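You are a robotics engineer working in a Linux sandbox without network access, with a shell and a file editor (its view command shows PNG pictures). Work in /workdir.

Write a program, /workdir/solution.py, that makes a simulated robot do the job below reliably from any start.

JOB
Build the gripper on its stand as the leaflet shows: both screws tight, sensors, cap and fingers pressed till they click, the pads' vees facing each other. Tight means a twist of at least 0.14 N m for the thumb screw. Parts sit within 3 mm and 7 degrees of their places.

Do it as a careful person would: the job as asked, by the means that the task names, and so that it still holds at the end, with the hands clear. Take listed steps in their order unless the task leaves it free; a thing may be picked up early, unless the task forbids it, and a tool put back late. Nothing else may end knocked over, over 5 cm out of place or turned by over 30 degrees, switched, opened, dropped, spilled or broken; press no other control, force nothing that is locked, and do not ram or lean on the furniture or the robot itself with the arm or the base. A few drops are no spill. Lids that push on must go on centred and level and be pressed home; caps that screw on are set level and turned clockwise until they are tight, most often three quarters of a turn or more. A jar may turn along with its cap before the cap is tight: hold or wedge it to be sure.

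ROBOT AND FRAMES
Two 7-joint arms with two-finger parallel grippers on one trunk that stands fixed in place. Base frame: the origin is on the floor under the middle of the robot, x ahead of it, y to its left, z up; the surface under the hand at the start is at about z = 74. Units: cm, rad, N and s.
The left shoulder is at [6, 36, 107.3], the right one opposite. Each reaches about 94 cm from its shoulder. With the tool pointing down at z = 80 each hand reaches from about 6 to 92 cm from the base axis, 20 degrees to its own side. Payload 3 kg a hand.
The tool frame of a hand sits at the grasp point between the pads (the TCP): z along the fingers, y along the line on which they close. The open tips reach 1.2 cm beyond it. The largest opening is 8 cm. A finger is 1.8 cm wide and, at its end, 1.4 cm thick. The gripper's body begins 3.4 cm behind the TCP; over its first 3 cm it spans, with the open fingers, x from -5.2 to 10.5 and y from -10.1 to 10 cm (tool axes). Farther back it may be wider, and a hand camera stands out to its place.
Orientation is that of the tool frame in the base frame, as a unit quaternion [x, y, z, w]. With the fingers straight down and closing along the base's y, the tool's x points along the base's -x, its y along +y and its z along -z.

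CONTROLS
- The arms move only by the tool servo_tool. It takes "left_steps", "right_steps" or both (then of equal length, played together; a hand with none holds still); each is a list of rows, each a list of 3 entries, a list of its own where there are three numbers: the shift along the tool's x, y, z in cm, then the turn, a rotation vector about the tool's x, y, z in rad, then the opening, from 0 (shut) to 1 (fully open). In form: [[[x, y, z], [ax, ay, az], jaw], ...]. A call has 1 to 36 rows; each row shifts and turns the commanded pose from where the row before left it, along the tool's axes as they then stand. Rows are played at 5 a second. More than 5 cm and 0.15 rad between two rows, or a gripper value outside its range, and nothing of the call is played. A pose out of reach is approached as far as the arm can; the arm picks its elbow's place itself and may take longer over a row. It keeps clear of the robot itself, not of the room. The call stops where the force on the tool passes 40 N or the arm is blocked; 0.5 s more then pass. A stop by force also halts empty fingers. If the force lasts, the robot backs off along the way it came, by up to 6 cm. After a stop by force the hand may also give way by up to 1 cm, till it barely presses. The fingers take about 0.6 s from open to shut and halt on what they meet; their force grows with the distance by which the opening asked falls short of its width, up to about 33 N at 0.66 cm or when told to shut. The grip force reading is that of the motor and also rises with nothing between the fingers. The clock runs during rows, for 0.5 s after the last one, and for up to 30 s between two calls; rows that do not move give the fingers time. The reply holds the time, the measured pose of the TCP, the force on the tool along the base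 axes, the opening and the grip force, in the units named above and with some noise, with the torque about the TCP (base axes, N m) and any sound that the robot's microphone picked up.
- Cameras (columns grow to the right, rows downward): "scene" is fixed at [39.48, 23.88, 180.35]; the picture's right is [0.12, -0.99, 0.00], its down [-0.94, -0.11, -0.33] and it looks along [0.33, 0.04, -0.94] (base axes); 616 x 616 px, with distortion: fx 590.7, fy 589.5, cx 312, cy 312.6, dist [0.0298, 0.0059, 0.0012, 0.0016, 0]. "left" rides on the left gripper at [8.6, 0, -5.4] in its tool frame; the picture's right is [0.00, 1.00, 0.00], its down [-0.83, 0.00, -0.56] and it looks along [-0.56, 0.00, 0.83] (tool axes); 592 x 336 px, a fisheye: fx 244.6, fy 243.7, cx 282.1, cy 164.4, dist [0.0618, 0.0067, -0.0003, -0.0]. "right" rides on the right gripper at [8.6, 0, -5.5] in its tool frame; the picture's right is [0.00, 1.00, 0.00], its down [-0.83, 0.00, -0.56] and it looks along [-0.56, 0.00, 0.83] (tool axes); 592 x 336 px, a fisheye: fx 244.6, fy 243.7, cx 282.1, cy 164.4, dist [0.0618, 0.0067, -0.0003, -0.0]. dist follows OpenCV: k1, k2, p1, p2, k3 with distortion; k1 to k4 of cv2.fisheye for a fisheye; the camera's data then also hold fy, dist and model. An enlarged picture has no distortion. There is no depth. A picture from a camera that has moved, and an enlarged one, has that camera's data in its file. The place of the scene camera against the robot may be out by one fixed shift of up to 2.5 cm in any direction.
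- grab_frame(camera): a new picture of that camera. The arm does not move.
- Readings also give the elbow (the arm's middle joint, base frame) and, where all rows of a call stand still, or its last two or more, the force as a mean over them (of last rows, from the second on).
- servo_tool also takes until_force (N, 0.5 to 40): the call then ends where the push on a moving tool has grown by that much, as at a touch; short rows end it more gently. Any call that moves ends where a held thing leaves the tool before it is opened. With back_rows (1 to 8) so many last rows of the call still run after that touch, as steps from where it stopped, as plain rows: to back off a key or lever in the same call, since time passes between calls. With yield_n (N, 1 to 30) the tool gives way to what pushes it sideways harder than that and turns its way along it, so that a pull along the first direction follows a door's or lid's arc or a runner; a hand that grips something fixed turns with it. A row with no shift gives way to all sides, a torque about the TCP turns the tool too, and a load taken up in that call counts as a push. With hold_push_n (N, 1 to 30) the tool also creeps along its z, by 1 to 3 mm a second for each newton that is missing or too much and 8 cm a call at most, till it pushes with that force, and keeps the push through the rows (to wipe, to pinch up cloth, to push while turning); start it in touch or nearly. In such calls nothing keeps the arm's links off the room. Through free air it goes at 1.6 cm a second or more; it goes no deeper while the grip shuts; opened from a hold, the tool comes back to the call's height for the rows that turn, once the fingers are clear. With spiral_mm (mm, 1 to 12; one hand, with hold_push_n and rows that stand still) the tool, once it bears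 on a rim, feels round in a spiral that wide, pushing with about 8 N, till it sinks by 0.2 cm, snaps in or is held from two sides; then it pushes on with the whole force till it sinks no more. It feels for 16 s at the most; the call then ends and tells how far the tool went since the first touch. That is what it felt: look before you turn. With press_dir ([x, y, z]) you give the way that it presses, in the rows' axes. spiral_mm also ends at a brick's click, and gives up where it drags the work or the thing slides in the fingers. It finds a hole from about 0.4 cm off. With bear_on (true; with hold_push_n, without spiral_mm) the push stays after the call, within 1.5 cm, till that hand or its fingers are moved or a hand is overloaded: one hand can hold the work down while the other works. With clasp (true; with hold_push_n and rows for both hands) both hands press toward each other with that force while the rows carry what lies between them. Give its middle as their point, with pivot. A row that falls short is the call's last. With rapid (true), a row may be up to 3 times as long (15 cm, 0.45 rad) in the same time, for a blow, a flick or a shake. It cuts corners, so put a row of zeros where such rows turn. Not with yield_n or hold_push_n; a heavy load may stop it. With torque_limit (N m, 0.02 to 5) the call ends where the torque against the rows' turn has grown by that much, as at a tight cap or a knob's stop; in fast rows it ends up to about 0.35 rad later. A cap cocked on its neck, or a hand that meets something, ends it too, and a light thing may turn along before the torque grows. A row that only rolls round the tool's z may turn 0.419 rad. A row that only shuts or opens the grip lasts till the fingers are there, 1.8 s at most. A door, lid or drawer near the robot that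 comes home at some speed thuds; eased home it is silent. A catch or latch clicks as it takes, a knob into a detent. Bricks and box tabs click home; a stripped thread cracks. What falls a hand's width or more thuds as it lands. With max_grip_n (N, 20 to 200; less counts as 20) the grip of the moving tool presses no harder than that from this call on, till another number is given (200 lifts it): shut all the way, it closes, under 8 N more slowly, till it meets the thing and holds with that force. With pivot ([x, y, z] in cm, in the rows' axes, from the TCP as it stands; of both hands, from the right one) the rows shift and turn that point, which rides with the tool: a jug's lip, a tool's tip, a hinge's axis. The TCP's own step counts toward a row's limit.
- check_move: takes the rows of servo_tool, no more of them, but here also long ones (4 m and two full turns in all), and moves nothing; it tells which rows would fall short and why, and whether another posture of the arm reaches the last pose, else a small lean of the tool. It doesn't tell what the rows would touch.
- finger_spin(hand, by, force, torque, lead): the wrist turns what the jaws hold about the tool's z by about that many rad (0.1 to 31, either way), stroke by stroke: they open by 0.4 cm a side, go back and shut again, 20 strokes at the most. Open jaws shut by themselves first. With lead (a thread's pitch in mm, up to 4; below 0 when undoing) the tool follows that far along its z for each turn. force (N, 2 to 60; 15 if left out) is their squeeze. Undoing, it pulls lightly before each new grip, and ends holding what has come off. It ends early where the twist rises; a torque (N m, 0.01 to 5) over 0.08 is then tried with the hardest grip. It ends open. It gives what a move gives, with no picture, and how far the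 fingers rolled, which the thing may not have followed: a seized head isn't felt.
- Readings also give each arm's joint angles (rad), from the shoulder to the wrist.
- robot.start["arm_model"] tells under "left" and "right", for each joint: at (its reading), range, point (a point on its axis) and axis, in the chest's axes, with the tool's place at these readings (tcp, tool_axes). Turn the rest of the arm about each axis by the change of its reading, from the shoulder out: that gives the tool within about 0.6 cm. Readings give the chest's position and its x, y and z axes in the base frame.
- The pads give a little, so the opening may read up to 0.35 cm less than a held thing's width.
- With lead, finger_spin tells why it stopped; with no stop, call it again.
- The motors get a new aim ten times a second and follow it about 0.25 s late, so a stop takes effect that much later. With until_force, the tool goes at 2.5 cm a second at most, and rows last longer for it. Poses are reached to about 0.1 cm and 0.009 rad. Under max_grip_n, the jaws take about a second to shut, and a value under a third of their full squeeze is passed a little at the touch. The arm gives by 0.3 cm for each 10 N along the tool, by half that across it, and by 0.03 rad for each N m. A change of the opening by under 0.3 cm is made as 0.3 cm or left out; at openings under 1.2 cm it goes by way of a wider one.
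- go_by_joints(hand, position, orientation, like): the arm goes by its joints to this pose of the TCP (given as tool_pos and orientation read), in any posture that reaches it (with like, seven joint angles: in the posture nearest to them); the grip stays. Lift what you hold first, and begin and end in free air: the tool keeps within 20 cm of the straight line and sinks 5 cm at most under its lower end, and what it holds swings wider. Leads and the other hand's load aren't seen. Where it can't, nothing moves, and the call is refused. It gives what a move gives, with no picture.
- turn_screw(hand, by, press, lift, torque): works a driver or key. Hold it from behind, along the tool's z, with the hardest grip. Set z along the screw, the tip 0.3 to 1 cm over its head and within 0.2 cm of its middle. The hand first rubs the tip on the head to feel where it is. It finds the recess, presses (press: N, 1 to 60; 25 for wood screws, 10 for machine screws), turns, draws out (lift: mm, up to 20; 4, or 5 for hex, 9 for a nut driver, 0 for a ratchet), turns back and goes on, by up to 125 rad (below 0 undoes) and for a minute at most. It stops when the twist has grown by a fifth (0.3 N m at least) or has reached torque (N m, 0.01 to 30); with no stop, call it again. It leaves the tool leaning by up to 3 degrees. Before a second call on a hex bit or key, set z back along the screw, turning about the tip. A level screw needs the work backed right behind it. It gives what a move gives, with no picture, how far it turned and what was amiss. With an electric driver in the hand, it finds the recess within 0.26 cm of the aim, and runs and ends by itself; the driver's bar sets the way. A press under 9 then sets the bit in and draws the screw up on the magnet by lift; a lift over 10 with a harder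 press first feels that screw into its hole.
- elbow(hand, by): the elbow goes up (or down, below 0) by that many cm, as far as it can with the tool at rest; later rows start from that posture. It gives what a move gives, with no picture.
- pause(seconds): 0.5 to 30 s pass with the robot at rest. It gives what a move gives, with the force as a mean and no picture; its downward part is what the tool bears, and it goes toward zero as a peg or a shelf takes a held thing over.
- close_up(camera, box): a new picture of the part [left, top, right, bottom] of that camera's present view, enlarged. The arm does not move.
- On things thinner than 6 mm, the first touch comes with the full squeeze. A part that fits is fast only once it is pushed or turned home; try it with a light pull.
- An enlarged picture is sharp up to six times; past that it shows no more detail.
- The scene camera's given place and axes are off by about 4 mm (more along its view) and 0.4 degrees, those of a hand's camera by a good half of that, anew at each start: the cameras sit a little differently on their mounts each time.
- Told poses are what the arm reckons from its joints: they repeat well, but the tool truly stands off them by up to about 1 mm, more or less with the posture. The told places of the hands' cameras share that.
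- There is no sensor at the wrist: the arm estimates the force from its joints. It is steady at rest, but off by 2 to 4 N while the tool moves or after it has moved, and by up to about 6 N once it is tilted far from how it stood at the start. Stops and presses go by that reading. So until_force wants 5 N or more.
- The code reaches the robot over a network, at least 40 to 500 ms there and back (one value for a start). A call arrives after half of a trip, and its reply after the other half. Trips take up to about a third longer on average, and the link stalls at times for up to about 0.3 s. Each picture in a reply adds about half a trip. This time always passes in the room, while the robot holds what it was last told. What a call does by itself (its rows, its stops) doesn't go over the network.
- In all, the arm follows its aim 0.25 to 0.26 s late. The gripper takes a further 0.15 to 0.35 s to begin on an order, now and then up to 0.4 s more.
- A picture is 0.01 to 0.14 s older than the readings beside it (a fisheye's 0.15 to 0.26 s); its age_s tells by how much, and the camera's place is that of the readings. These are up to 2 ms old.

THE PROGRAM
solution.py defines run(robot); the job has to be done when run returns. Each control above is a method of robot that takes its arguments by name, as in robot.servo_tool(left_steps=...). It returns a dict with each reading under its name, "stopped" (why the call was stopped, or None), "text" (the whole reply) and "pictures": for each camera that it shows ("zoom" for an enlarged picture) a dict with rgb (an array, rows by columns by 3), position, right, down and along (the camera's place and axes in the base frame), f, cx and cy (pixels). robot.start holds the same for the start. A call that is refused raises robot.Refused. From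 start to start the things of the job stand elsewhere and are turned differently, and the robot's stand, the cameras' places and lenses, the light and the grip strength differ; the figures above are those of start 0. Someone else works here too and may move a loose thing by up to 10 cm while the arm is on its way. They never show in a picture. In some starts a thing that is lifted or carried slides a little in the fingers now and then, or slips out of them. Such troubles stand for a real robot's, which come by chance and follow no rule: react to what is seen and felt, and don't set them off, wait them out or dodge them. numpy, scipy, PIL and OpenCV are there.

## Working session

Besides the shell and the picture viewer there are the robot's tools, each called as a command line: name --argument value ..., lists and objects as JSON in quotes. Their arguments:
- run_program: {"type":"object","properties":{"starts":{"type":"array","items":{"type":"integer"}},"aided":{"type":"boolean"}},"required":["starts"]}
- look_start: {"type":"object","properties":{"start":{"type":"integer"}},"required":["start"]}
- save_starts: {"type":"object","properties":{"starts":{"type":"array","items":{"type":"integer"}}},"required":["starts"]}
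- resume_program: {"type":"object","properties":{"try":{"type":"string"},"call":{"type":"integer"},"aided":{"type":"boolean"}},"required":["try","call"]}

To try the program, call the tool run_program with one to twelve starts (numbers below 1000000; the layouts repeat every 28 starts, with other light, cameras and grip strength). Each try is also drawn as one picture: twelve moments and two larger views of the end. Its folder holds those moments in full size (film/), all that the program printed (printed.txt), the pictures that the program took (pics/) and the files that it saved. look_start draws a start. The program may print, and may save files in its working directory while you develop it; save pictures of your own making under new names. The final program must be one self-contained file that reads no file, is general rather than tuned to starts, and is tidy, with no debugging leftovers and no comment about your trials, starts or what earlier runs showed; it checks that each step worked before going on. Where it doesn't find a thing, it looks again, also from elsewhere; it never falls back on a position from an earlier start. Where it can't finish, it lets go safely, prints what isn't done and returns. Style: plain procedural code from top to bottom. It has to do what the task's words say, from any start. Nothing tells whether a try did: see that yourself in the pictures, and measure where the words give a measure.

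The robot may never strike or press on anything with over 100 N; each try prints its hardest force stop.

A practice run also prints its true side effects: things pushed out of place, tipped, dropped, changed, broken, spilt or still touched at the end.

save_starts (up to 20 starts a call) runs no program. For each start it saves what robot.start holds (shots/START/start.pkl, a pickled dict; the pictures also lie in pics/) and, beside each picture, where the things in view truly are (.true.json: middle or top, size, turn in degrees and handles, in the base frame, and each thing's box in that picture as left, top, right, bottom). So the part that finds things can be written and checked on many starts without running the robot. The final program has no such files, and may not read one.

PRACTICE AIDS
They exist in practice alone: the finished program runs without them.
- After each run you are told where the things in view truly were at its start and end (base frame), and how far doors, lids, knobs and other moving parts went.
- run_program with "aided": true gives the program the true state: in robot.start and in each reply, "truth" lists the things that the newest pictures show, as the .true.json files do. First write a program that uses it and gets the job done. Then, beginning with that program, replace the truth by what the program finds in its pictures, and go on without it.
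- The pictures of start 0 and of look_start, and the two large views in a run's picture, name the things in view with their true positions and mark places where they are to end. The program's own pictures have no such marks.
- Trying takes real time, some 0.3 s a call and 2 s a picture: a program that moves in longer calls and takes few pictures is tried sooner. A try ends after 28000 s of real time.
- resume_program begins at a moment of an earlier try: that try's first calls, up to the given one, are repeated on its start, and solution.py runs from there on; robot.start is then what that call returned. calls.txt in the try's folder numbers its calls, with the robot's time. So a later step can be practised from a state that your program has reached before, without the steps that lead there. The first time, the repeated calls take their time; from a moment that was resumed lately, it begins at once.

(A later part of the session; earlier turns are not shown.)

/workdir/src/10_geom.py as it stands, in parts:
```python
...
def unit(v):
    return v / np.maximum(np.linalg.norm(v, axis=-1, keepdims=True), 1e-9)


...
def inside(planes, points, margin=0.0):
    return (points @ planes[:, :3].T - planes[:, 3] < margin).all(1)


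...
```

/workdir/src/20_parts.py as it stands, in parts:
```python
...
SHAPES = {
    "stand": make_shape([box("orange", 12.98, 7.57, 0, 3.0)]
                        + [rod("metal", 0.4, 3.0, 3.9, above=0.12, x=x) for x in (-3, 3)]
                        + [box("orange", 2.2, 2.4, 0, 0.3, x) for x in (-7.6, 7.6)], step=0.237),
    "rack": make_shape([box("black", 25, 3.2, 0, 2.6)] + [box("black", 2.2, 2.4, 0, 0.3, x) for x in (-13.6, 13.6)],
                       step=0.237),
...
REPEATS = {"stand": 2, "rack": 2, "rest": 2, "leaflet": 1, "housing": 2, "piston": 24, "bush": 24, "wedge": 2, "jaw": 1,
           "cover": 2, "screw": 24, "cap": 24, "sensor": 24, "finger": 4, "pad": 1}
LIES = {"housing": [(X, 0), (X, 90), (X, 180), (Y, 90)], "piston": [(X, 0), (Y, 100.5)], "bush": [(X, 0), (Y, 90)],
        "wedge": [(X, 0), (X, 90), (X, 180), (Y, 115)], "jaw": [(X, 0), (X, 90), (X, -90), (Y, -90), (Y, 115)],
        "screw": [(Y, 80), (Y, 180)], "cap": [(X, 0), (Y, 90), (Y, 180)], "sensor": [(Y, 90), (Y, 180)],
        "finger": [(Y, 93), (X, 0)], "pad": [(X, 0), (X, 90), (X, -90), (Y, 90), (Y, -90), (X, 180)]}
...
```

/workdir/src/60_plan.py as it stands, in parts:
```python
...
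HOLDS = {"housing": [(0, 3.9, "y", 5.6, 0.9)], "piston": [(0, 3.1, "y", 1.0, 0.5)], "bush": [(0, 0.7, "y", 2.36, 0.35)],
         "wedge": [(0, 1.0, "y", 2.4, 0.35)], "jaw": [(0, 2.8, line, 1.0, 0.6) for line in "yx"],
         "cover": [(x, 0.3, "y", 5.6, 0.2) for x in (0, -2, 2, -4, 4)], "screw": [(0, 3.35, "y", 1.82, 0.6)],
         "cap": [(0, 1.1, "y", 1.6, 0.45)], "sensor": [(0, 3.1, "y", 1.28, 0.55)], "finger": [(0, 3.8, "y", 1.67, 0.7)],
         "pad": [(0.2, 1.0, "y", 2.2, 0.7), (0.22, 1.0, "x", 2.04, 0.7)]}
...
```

```bash
cd /workdir && cat > t.py <<'E'
exec(open('off.py').read())
from scipy.spatial import ConvexHull
for kind in HOLDS:
    sh=SHAPES[kind]; P=sh['corners']
    lo,hi=P.min(0),P.max(0); G=np.random.default_rng(0).uniform(lo,hi,(200000,3))
    ins=np.any([inside(s['planes'],G,0) for s in sh['solids']],0); com=G[ins].mean(0)
    H=ConvexHull(P); eq=np.round(H.equations,3); out={}
    for e in np.unique(eq,axis=0):
        n=e[:3]/np.linalg.norm(e[:3]); d=P@n; F=P[d>d.max()-0.01]
        u=unit(np.cross(n,[.3,.5,.8])); v=np.cross(n,u)
        try: h2=ConvexHull(np.c_[F@u,F@v])
        except Exception: continue
        m=-(h2.equations[:,:2]@[com@u,com@v]+h2.equations[:,2]).max(); h=d.max()-com@n
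        if m>0:
            key=(round(np.degrees(np.arccos(-n[2]))), (round(np.degrees(np.arctan2(n[1],n[0])))%(360//REPEATS[kind]) if REPEATS[kind]<5 and abs(n[2])<.999 else 0))
            out[key]=round(np.degrees(np.arctan2(m,h)))
    print(kind,com,'(tilt,azim):margin',out,'\n    have',[(('X','Y')[int(w[0][1])],w[1]) for w in LIES.get(kind,[])])
E
python3 t.py; grep -h "^[0-9:]* down\|^[0-9:]* spiral\|>> [a-z]* \(left\|right\)" runs/028_start*/log.txt | awk '/>>/{k=$3} /down/{n[k]++} /spiral/{s[k]++} END{for(k in n)print k,n[k],s[k]}'
```

```text
housing [ 0.   -0.01  2.17] (tilt,azim):margin {(90, 0): 22, (90, 90): 38, (0, 0): 52, (180, 0): 47} 
    have [('X', 0), ('X', 90), ('X', 180), ('Y', 90)]
piston [ 0.   -0.    1.22] (tilt,azim):margin {(101, 0): 5, (0, 0): 39, (180, 0): 10} 
    have [('X', 0), ('Y', 100.5)]
bush [ 0.  -0.   0.5] (tilt,azim):margin {(90, 0): 5, (0, 0): 67, (180, 0): 67} 
    have [('X', 0), ('Y', 90)]
wedge [ 0.  -0.   0.6] (tilt,azim):margin {(115, 0): 10, (90, 90): 27, (0, 0): 63, (180, 0): 55} 
    have [('X', 0), ('X', 90), ('X', 180), ('Y', 115)]
jaw [-0.18 -0.    0.98] (tilt,azim):margin {(90, 180): 12, (126, 180): 24, (90, 270): 17, (111, 270): 4, (0, 0): 51, (180, 0): 8, (111, 90): 4, (90, 90): 17, (123, 0): 22, (65, 0): 12} 
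    have [('X', 0), ('X', 90), ('X', -90), ('Y', -90), ('Y', 115)]
cover [ 0.01 -0.01  0.25] (tilt,azim):margin {(90, 0): 3, (90, 90): 5, (0, 0): 85, (180, 0): 85} 
    have []
screw [ 0.   -0.    2.55] (tilt,azim):margin {(81, 0): 5, (0, 0): 6, (180, 0): 34} 
    have [('Y', 80), ('Y', 180)]
cap [-0.   -0.    0.88] (tilt,azim):margin {(90, 0): 5, (57, 0): 2, (135, 0): 0, (0, 0): 31, (180, 0): 45} 
    have [('X', 0), ('Y', 90), ('Y', 180)]
sensor [-0.   -0.    2.33] (tilt,azim):margin {(90, 0): 5, (0, 0): 7, (180, 0): 20} 
    have [('Y', 90), ('Y', 180)]
finger [ 0.  -0.   2.3] (tilt,azim):margin {(94, 0): 30, (0, 0): 23, (180, 0): 7} 
    have [('Y', 93), ('X', 0)]
pad [ 0.08 -0.    0.89] (tilt,azim):margin {(90, 180): 45, (90, 270): 39, (0, 0): 45, (180, 0): 45, (90, 90): 39, (90, 0): 37} 
    have [('X', 0), ('X', 90), ('X', -90), ('Y', 90), ('Y', -90), ('X', 180)]
wedge 9 
finger 15 11
cap 6 6
pad 10 1
jaw 18 4
piston 9 
bush 10 2
sensor 12 4
screw 12 1
cover 6 
housing 9 1
```

```bash
cd /workdir && for f in runs/028_start*/log.txt runs/027_start*/log.txt; do awk -v f=$(basename $(dirname $f)) '/>> /{k=($3=="finger")} k&&/>> /{printf "\n%s %s %s ", f,$4,$NF} k&&/refit jaw/{printf "J%s%s%s %s %s|", $4,$5,$6,$(NF-1),$NF} k&&/ down /{sub(/^[0-9:]* /,""); sub(/\[.row.*FORCE.\]/,"F"); printf "%s|",$0} k&&/ spiral /{sub(/^[0-9:]* /,""); sub(/.the (left|right) went/,""); sub(/.row.*SANK./,"S"); printf "%s|",$0}' $f; done | cut -c1-230; cat rel_eval.py
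```

```text
028_start17 right 73) J[-.13-.03-0. .40 14|down [.05 .04 1.27] [ 1. -.2 .5] F|spiral [-.08 -.26 .09] [-.1 -1.4 2. ] [: [-.12, -.28, -1.18]', S]|
028_start17 right 73) J[.14-.03 .64 20|down [ .02 -.01 1.28] [ 1.8 -1.2 -.5] F|spiral [ .7 -.58 1.27] [ 3.4 -.2 6.9] [: [.63, -.6, -.02]']|J[.03-0. .00 0|down [-.18 .06 1.29] [ .9 -1.3 .5] F|spiral [-.33 -.31 .11] [ 1.6 -1.3 2. ] 
028_start2 right 79) J[-.080.-0. .52 38|down [-.03 .07 .22] [ 1. -.2 -.8] []|
028_start2 left 73) J[-0.-.050. .52 17|down [ .05 -.01 .16] [ 2.1 -.5 -.9] []|
028_start21 right 73) J[.02-.01 .33 31|down [.05 .04 .17] [-.1 -2.3 1. ] []|
028_start21 left 73) J[-.03.04-0. .57 31|down [-.01 -.04 1.05] [-1.1 -2.3 .1] F|spiral [-.38 -.47 -.05] [11.2 -2.2 6.5] [: [-.41, -.43, -.07]']|
028_start24 left 73) J[.09.090. .80 21|down [ .03 -.03 1.37] [-.2 -1.4 -.5] F|spiral [-.04 -.61 .17] [ .2 -.8 .9] [: [-.08, -.59, -1.21]', S]|
028_start24 left 73) J[.16-.02 .15 43|down [.06 .26 1.9 ] [-.4 4.7 -.3] F|spiral [.04 1.18 .99] [-1.1 -1. .1] [: [-.04, .97, -.91]', S]|J[.16.130. .09 38|down [.15 .36 1.73] [-.5 3.3 -1.4] F|spiral [.22 1.34 1.36] [-.8 .6 7.4] [: 
028_start25 right 73) J[.12-.02 .41 26|down [-.01 .03 1.36] [-2.4 1.3 1.7] F|spiral [-.17 .37 .2 ] [-3.7 .9 4.1] [: [-.17, .33, -1.16]', S]|
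028_start25 right 73) J[.030.0. .51 18|down [ .09 -0. 1.32] [ .1 -.7 1.4] F|spiral [-.15 .23 .17] [-.3 -.8 2.9] [: [-.22, .26, -1.16]', S]|
028_start27 left 79) J[-.03.02-0. .66 43|down [ .01 -.02 .18] [1.3 .7 .7] []|
028_start27 left 79) J[-.05.19-0. .49 44|down [ .06 -.05 1.38] [ 1.8 -3.9 -.1] F|spiral [ .01 -.33 .19] [ .6 -3.4 .1] [: [-.04, -.29, -1.17]', S]|
027_start14 right 73) J[.07-.02 .44 21|down [-.01 .02 1.29] [.7 1.2 .7] F|spiral [-.27 .25 .1 ] [1.1 1.8 1.6] [: [-.32, .26, -1.19]', S]|
027_start14 left 73) 
027_start14 left 73) J[.03-.15 .76 6|down [-.02 .02 .11] [-1.4 -1.1 1.8] []|
027_start15 right 79) J[-.13-.1-0. .61 29|down [ .04 -.08 .2 ] [1.1 .4 3.6] []|
027_start15 right 79) J[-.04-.07-0. .47 21|down [ .01 -.05 .2 ] [ 2.5 -.5 3.6] []|
027_start16 right 79) J[.06.040. .36 25|down [-.07 .11 1.16] [-3.5 -1.5 1.4] F|spiral [-.11 .04 .06] [-3.9 -1.2 1.2] [: [-.08, -.07, -1.07]', S]|
027_start16 left 73) J[.06-.01 .46 19|down [-.01 .07 1.18] [-3.5 .6 2.5] F|spiral [-.19 -.06 .02] [-3.7 2. 3. ] [: [-.22, -.1, -1.17]', S]|
027_start17 right 73) J[.09-.05 .45 8|down [ 0. -.01 .22] [ .7 -2.3 -.1] []|
027_start17 right 73) J[.07-0. .67 6|down [.08 .01 1.14] [ 2. -1.7 .2] F|spiral [ .02 -.17 -.04] [ 1.7 -.9 -.3] [: [-.07, -.19, -1.18]', S]|
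027_start18 right 79) J[-.05.020. .59 38|down [ .03 -.03 .18] [.3 4.4 .9] []|
027_start18 left 73) J[0.-.06 .67 6|down [ .02 -.03 .12] [1.9 1.1 4. ] []|
027_start20 right 73) 
027_start20 right 74) J[-.14.12-0. .72 45|down [ .04 -.08 2.17] [-.5 -.9 5.1] F|spiral [-.22 -.26 1.07] [-1.8 -1.2 3.3] [: [-.28, -.25, -1.1]', S]|J[-.11.02-0. .43 36|down [-.15 .11 2.07] [-2.4 -1.1 4.8] F|spiral [-.17 .32 1.18] [
027_start20 right 73) J[0.0.0.] .00 0|down [ .07 -0. .17] [ 2.1 -1.2 4.5] []|
027_start20 left 73) J[0.-.16 .66 6|down [-.02 -.06 .91] [-.7 3.8 -.7] F|spiral [-.17 .01 -.09] [ .8 2. -.1] [: [-.22, .05, .04]', S]|
027_start21 right 73) J[0..160. .67 6|down [ .03 -.01 .27] [-1. -.7 2.2] []|
027_start21 left 73) J[-.01.05-0. .36 23|down [-.05 -.02 .13] [-2.4 -1.9 1.8] []|
027_start23 right 79) J[.02.120. .67 6|down [.07 .05 1.19] [-.7 -2.1 -1. ] F|spiral [.05 .16 .05] [ .4 -2.4 .8] [: [-.03, .1, -1.07]', S]|
027_start23 left 79) J[.08-.03 .27 27|down [ .01 -.02 .22] [-.9 .8 3.9] []|
exec(open('off.py').read())
if len(sys.argv)>3: exec(open(sys.argv[3]).read())
out=[]
def rebuild():
    B={'stand':things_of('stand')[0]}; P={'stand':B['stand']['pose']}
    H=[t for t in things_of('housing') if not t['loose']]
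    if H:
        B['housing']=H[0]
        for s,(k,h,seat) in list(STEPS.items())[1:]:
            if h in B:
                C=[t for t in things_of(k) if not t['loose'] and np.linalg.norm((t['pose']-B[h]['pose']@seat)[:3,3])<1.2]
                if C: B[s]=C[0]
    world['built']=B
for f in sorted(sum([glob.glob('runs/%s_*/k_hand*.pkl'%r) for r in sys.argv[2].split(',')],[]))[int(sys.argv[1])::2]:
    K,v=kload(f); tag=f[6:8]+'/'+f.split('start')[1].replace('/k_hand','')[:-4]; rebuild()
    thing=add_thing(K['kind'],K['pose']); h=v['camera']; tool=K['tool']
    arms[h].update(held=thing,pose=tool,in_hand=inv(tool)@K['pose'],hold=K['hold'],width=K['width'])
    t=true_of(K,K['kind'],middle_of(thing)); host=world['built'].get(STEPS[K['step']][1])
    if t is None or host is None or t.get('tilt',0)>2 or angle_between(K['pose'][:3,2],Z)>3: continue
    th=true_of(K,host['kind'],middle_of(host))
    if th is None: continue
    fit_in_hand(h,v,False); P=thing['pose']=held_pose(h); align(v,[thing],host)
    a=unit((v['pose'][:3,3]-P[:3,3])*[1,1,0]) if lean(tool)<45 else unit(-tool[:3,2]*[1,1,0]); A=np.c_[a,np.cross(Z,a),Z]
    e=(t['centre']-apply(P,thing['shape']['middle']))@A; eh=(th['centre']-middle_of(host))@A
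    ef=(t['centre']-thing['shape']['middle'][2]*Z-P[:3,3])@A
    out.append((tag,K['kind'],K['hold']['angle'],e,eh,ef,(t['centre']-apply(K['pose'],thing['shape']['middle']))@A))
pickle.dump(out,open('/tmp/rel%s.pkl'%sys.argv[1],'wb'))
```

```bash
cd /workdir && sed -n 167,172p runs/028_start26/calls.txt | cut -c1-500; grep -h "at part" runs/02[678]_start*/log.txt | awk '{gsub(/[\[\]]/," "); if ($6<-0.12 || $6>0.12 || $4^2+$5^2>0.02) print}' | head -30; grep -c "at part" runs/02[678]_start*/log.txt | awk -F: '{s+=$2} END{print s}'; sed -n 175,345p src/10_geom.py
```

```text
167 390.5 s servo_tool
168 390.7 s close_up
169 392.2 s servo_tool
170 394.1 s servo_tool
171 395.7 s servo_tool
172 397.4 s servo_tool
106:20 at part   .07 -.05 -.15  True
179:32 at part   .03 -.01 -.14  False
219:38 at part  -.22 .08 -1.67  False
267:47 at part   .1 .01 -.13  False
312:56 at part   .11 .13 -.35  True
238:42 at part   .08 .05 -.16  True
122:21 at part   .14 .03 -.07  False
87:12 at part   .04 .02 -.13  False
211:34 at part   .01 -.2 .02  False
33:2 at part  -.1 .01 -.15  True
126:21 at part  -.14 .04 -1.97  True
170:24 at part  -.06 -.05 -.23  False
498
    enter = np.where(slope < 0, t, -np.inf).max(1)
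    leave = np.where(slope >= 0, t, np.inf).min(1)
    return np.where((enter < leave) & (leave > 0), enter, np.inf)


def hidden(shape, pose, eye, points):
    """Which points (base frame) the shape hides from the eye."""
    result = np.zeros(len(points), bool)
    middle, rays = apply(pose, shape["middle"]) - eye, unit(points - eye)
    near = np.linalg.norm(np.cross(rays, middle), axis=1) < shape["radius"]
    if near.any():
        back = inv(pose)
        for solid in shape["solids"]:
            result[near] |= ray_entry(solid["planes"], apply(back, eye), apply(back, points[near]), 0.02) < 1
    return result


def visible_edges(shape, pose, eye, others=()):
    """Indices of the edge samples seen from eye, and which of them lie on an outline."""
    edges = shape["edges"]
    view = unit(apply(inv(pose), eye) - edges[:, :3])
    a, b = (view * edges[:, 6:9]).sum(1), (view * edges[:, 9:12]).sum(1)
    outline = (a > 0) != (b > 0)
    index = np.nonzero(outline | (shape["sharp"] & (np.minimum(a, b) > 0.12)))[0]
    for other, place in [(shape, pose), *others]:
        index = index[~hidden(other, place, eye, apply(pose, edges[index, :3]))]
    return index, outline[index]


# ------------------------------------------------------------------ pictures
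# A view holds a picture without distortion: pose (of the camera), f, centre and rgb.


def project(view, points):
    local = apply(inv(view["pose"]), points)
    return view["f"] * local[..., :2] / np.maximum(local[..., 2:], 1e-3) + view["centre"]


def back_project(view, pixels, height):
    pixels = np.asarray(pixels, float)
    rays = np.concatenate([(pixels - view["centre"]) / view["f"], np.ones(pixels.shape[:-1] + (1,))], -1)
    rays, eye = rays @ view["pose"][:3, :3].T, view["pose"][:3, 3]
    return eye + rays * (height - eye[2]) / np.minimum(rays[..., 2:], -1e-3)


def sample(image, pixels):
    pixels = np.asarray(pixels, np.float32)
    return cv2.remap(image, pixels[..., 0], pixels[..., 1], cv2.INTER_LINEAR, borderMode=cv2.BORDER_REPLICATE)


def in_picture(view, pixels, border=3):
    height, width = view["rgb"].shape[:2]
    return ((pixels > border) & (pixels < [width - 1 - border, height - 1 - border])).all(-1)


def make_view(picture):
    axes = np.c_[picture["right"], picture["down"], picture["along"]]
    rgb = np.asarray(picture["rgb"], np.float32)
    return {"pose": frame(picture["position"], Rotation.from_matrix(axes).as_matrix()), "f": picture["f"],
            "centre": np.array([picture["cx"], picture["cy"]]) - 0.5, "rgb": rgb,
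            "tone": cv2.GaussianBlur(np.sqrt(rgb + 4) * 16, (0, 0), 0.9)}


def match_edges(view, shape, pose, reach, others=()):
    """For each visible edge sample, the best edge of the picture within reach (pixels) across it."""
    index, outline = visible_edges(shape, pose, view["pose"][:3, 3], others)
    pixels, along = edge_pixels(view, shape["edges"][index], pose)
    keep = in_picture(view, pixels, reach / 2 + 3)
    index, outline, pixels, along = index[keep], outline[keep], pixels[keep], along[keep]
    across = np.c_[-along[:, 1], along[:, 0]]
    match = {"index": index, "across": across, "found": pixels, "weights": np.zeros(len(index))}
    if not len(index):
        return match
    steps = np.arange(-np.ceil(reach) - 2, np.ceil(reach) + 3)
    line = pixels[:, None] + steps[None, :, None] * across[:, None]
    strips = [sample(view["tone"], line + s * along[:, None]) for s in (-2.0, 0.0, 2.0)]
    profile = sum(strips) / 3
    slope = np.linalg.norm(profile[:, 2:] - profile[:, :-2], axis=2) / 2
    lengthwise = np.linalg.norm(strips[2] - strips[0], axis=2)[:, 2:-2] / 4
    before, peak, after, steps = slope[:, :-2], slope[:, 1:-1], slope[:, 2:], steps[2:-2]
    clear = np.maximum(peak - 1.5 * lengthwise, 0) * ((peak >= before) & (peak > after))
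    best = np.argmax(np.sqrt(np.minimum(clear, 20)) * np.exp(-0.7 * (steps / reach) ** 2), 1)
    before, peak, after, clear = (a[np.arange(len(best)), best] for a in (before, peak, after, clear))
    offset = steps[best] + np.clip(0.5 * (after - before) / np.maximum(2 * peak - before - after, 1e-6), -0.5, 0.5)
    weights = ramp(clear, 0.8, 5.8) * np.where(outline, 1.0, 0.6) * shape["edges"][index, 12]
    match.update(found=pixels + offset[:, None] * across, weights=weights)
    return match


def edge_errors(view, shape, pose, match):
    pixels = project(view, apply(pose, shape["edges"][match["index"], :3]))
    return ((pixels - match["found"]) * match["across"]).sum(1)


def robust_solve(errors, weights, values, prior, scale, rounds=5):
    """Gauss-Newton steps on errors(values) in pixels, with outliers faded and a prior spread round zero."""
    base = errors(values)
    slopes = np.stack([(errors(values + 1e-5 * e) - base) / 1e-5 for e in np.eye(len(values))], 1)
    step = np.zeros(len(values))
    for k in range(rounds):
        w = weights / (1 + ((base + slopes @ step) / (scale * (1 + 2 * 0.4 ** k))) ** 2) ** 2 / (4 + scale ** 2)
        step = -np.linalg.solve(slopes.T @ (slopes * w[:, None]) + np.diag(prior ** -2.0),
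                                slopes.T @ (w * base) + values / prior ** 2)
    return values + step


def edge_support(view, shape, pose, others=(), blur=1.0):
    """Share of the shape's edges that the picture bears out (its holes count extra), and how many are in view."""
    index, outline = visible_edges(shape, pose, view["pose"][:3, 3], others)
    pixels, along = edge_pixels(view, shape["edges"][index], pose)
    weights = np.where(outline, 1.0, 0.5) * shape["edges"][index, 12] * in_picture(view, pixels)
    if not weights.any():
        return 0.0, 0.0
    agree = agreement(sample(edge_flow(view, blur), pixels[None]), along)[0]
    return np.clip(agree, -0.3, 1) * (1 + 0.5 * shape["drawn"][index]) @ weights / weights.sum(), weights.sum()


def edge_pixels(view, edges, pose):
    pixels = project(view, apply(pose, edges[:, :3]))
    return pixels, unit(project(view, apply(pose, edges[:, :3] + 0.01 * edges[:, 3:6])) - pixels)


def agreement(flow, along):
    return flow[..., 0] * (along[:, 1] ** 2 - along[:, 0] ** 2) - flow[..., 1] * 2 * along[:, 0] * along[:, 1]


def fit_pose(views, shape, pose, spread, reaches, others=(), axes=None):
    """Lay a shape's edges on the pictures; spread tells how far it may shift (cm) and turn (rad) along the axes."""
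    pivot = frame(apply(pose, shape["middle"]), axes)
    local, values = inv(pivot) @ pose, np.zeros(6)
    for reach in reaches:
        matches = [match_edges(view, shape, pivot @ twist(values) @ local, reach, view["hand"] + list(others))
                   for view in views]

        def errors(v):
            moved = pivot @ twist(v) @ local
            return np.concatenate([edge_errors(view, shape, moved, m) for view, m in zip(views, matches)])

        weights = np.concatenate([m["weights"] for m in matches])
        values = robust_solve(errors, weights, values, np.array(spread, float), reach / 3)
    return pivot @ twist(values) @ local


def slide_search(view, flow, shape, pose, offsets):
    """How well the edges of a flow picture follow the shape's, for each of the shifts (base frame)."""
    index, outline = visible_edges(shape, pose, view["pose"][:3, 3])
    stride = len(index) // 130 + 1
    edges, weights = shape["edges"][index[::stride]], (np.where(outline, 1.0, 0.5) * shape["edges"][index, 12])[::stride]
    if not len(edges):
        return np.zeros(len(offsets))
    back = inv(view["pose"])
    local = apply(back @ pose, edges[:, :3]).astype(np.float32) + (offsets @ back[:3, :3].T).astype(np.float32)[:, None]
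    depth = np.maximum(local[..., 2], 1e-3) / np.float32(view["f"])
    columns, rows = (local[..., k] / depth + np.float32(view["centre"][k]) for k in (0, 1))
    found = cv2.remap(flow, columns, rows, cv2.INTER_LINEAR)
    return agreement(found, edge_pixels(view, edges, pose)[1].astype(np.float32)) @ weights / weights.sum()


def edge_flow(view, blur):
    """Edge direction at each pixel as a vector at twice the gradient's angle, of length 1 on a clear edge."""
    if ("flow", blur) not in view:
        dx, dy = (cv2.Sobel(view["tone"], cv2.CV_32F, a, 1 - a) / 8 for a in (1, 0))
        flow = cv2.GaussianBlur(np.dstack([(dx * dx - dy * dy).sum(2), 2 * (dx * dy).sum(2)]), (0, 0), blur)
        view["flow", blur] = flow / (np.linalg.norm(flow, axis=2, keepdims=True) + 12 / blur)
    return view["flow", blur]


def grid(*axes):
    return np.stack(np.meshgrid(*axes, indexing="ij"), -1).reshape(-1, len(axes)).astype(float)
```

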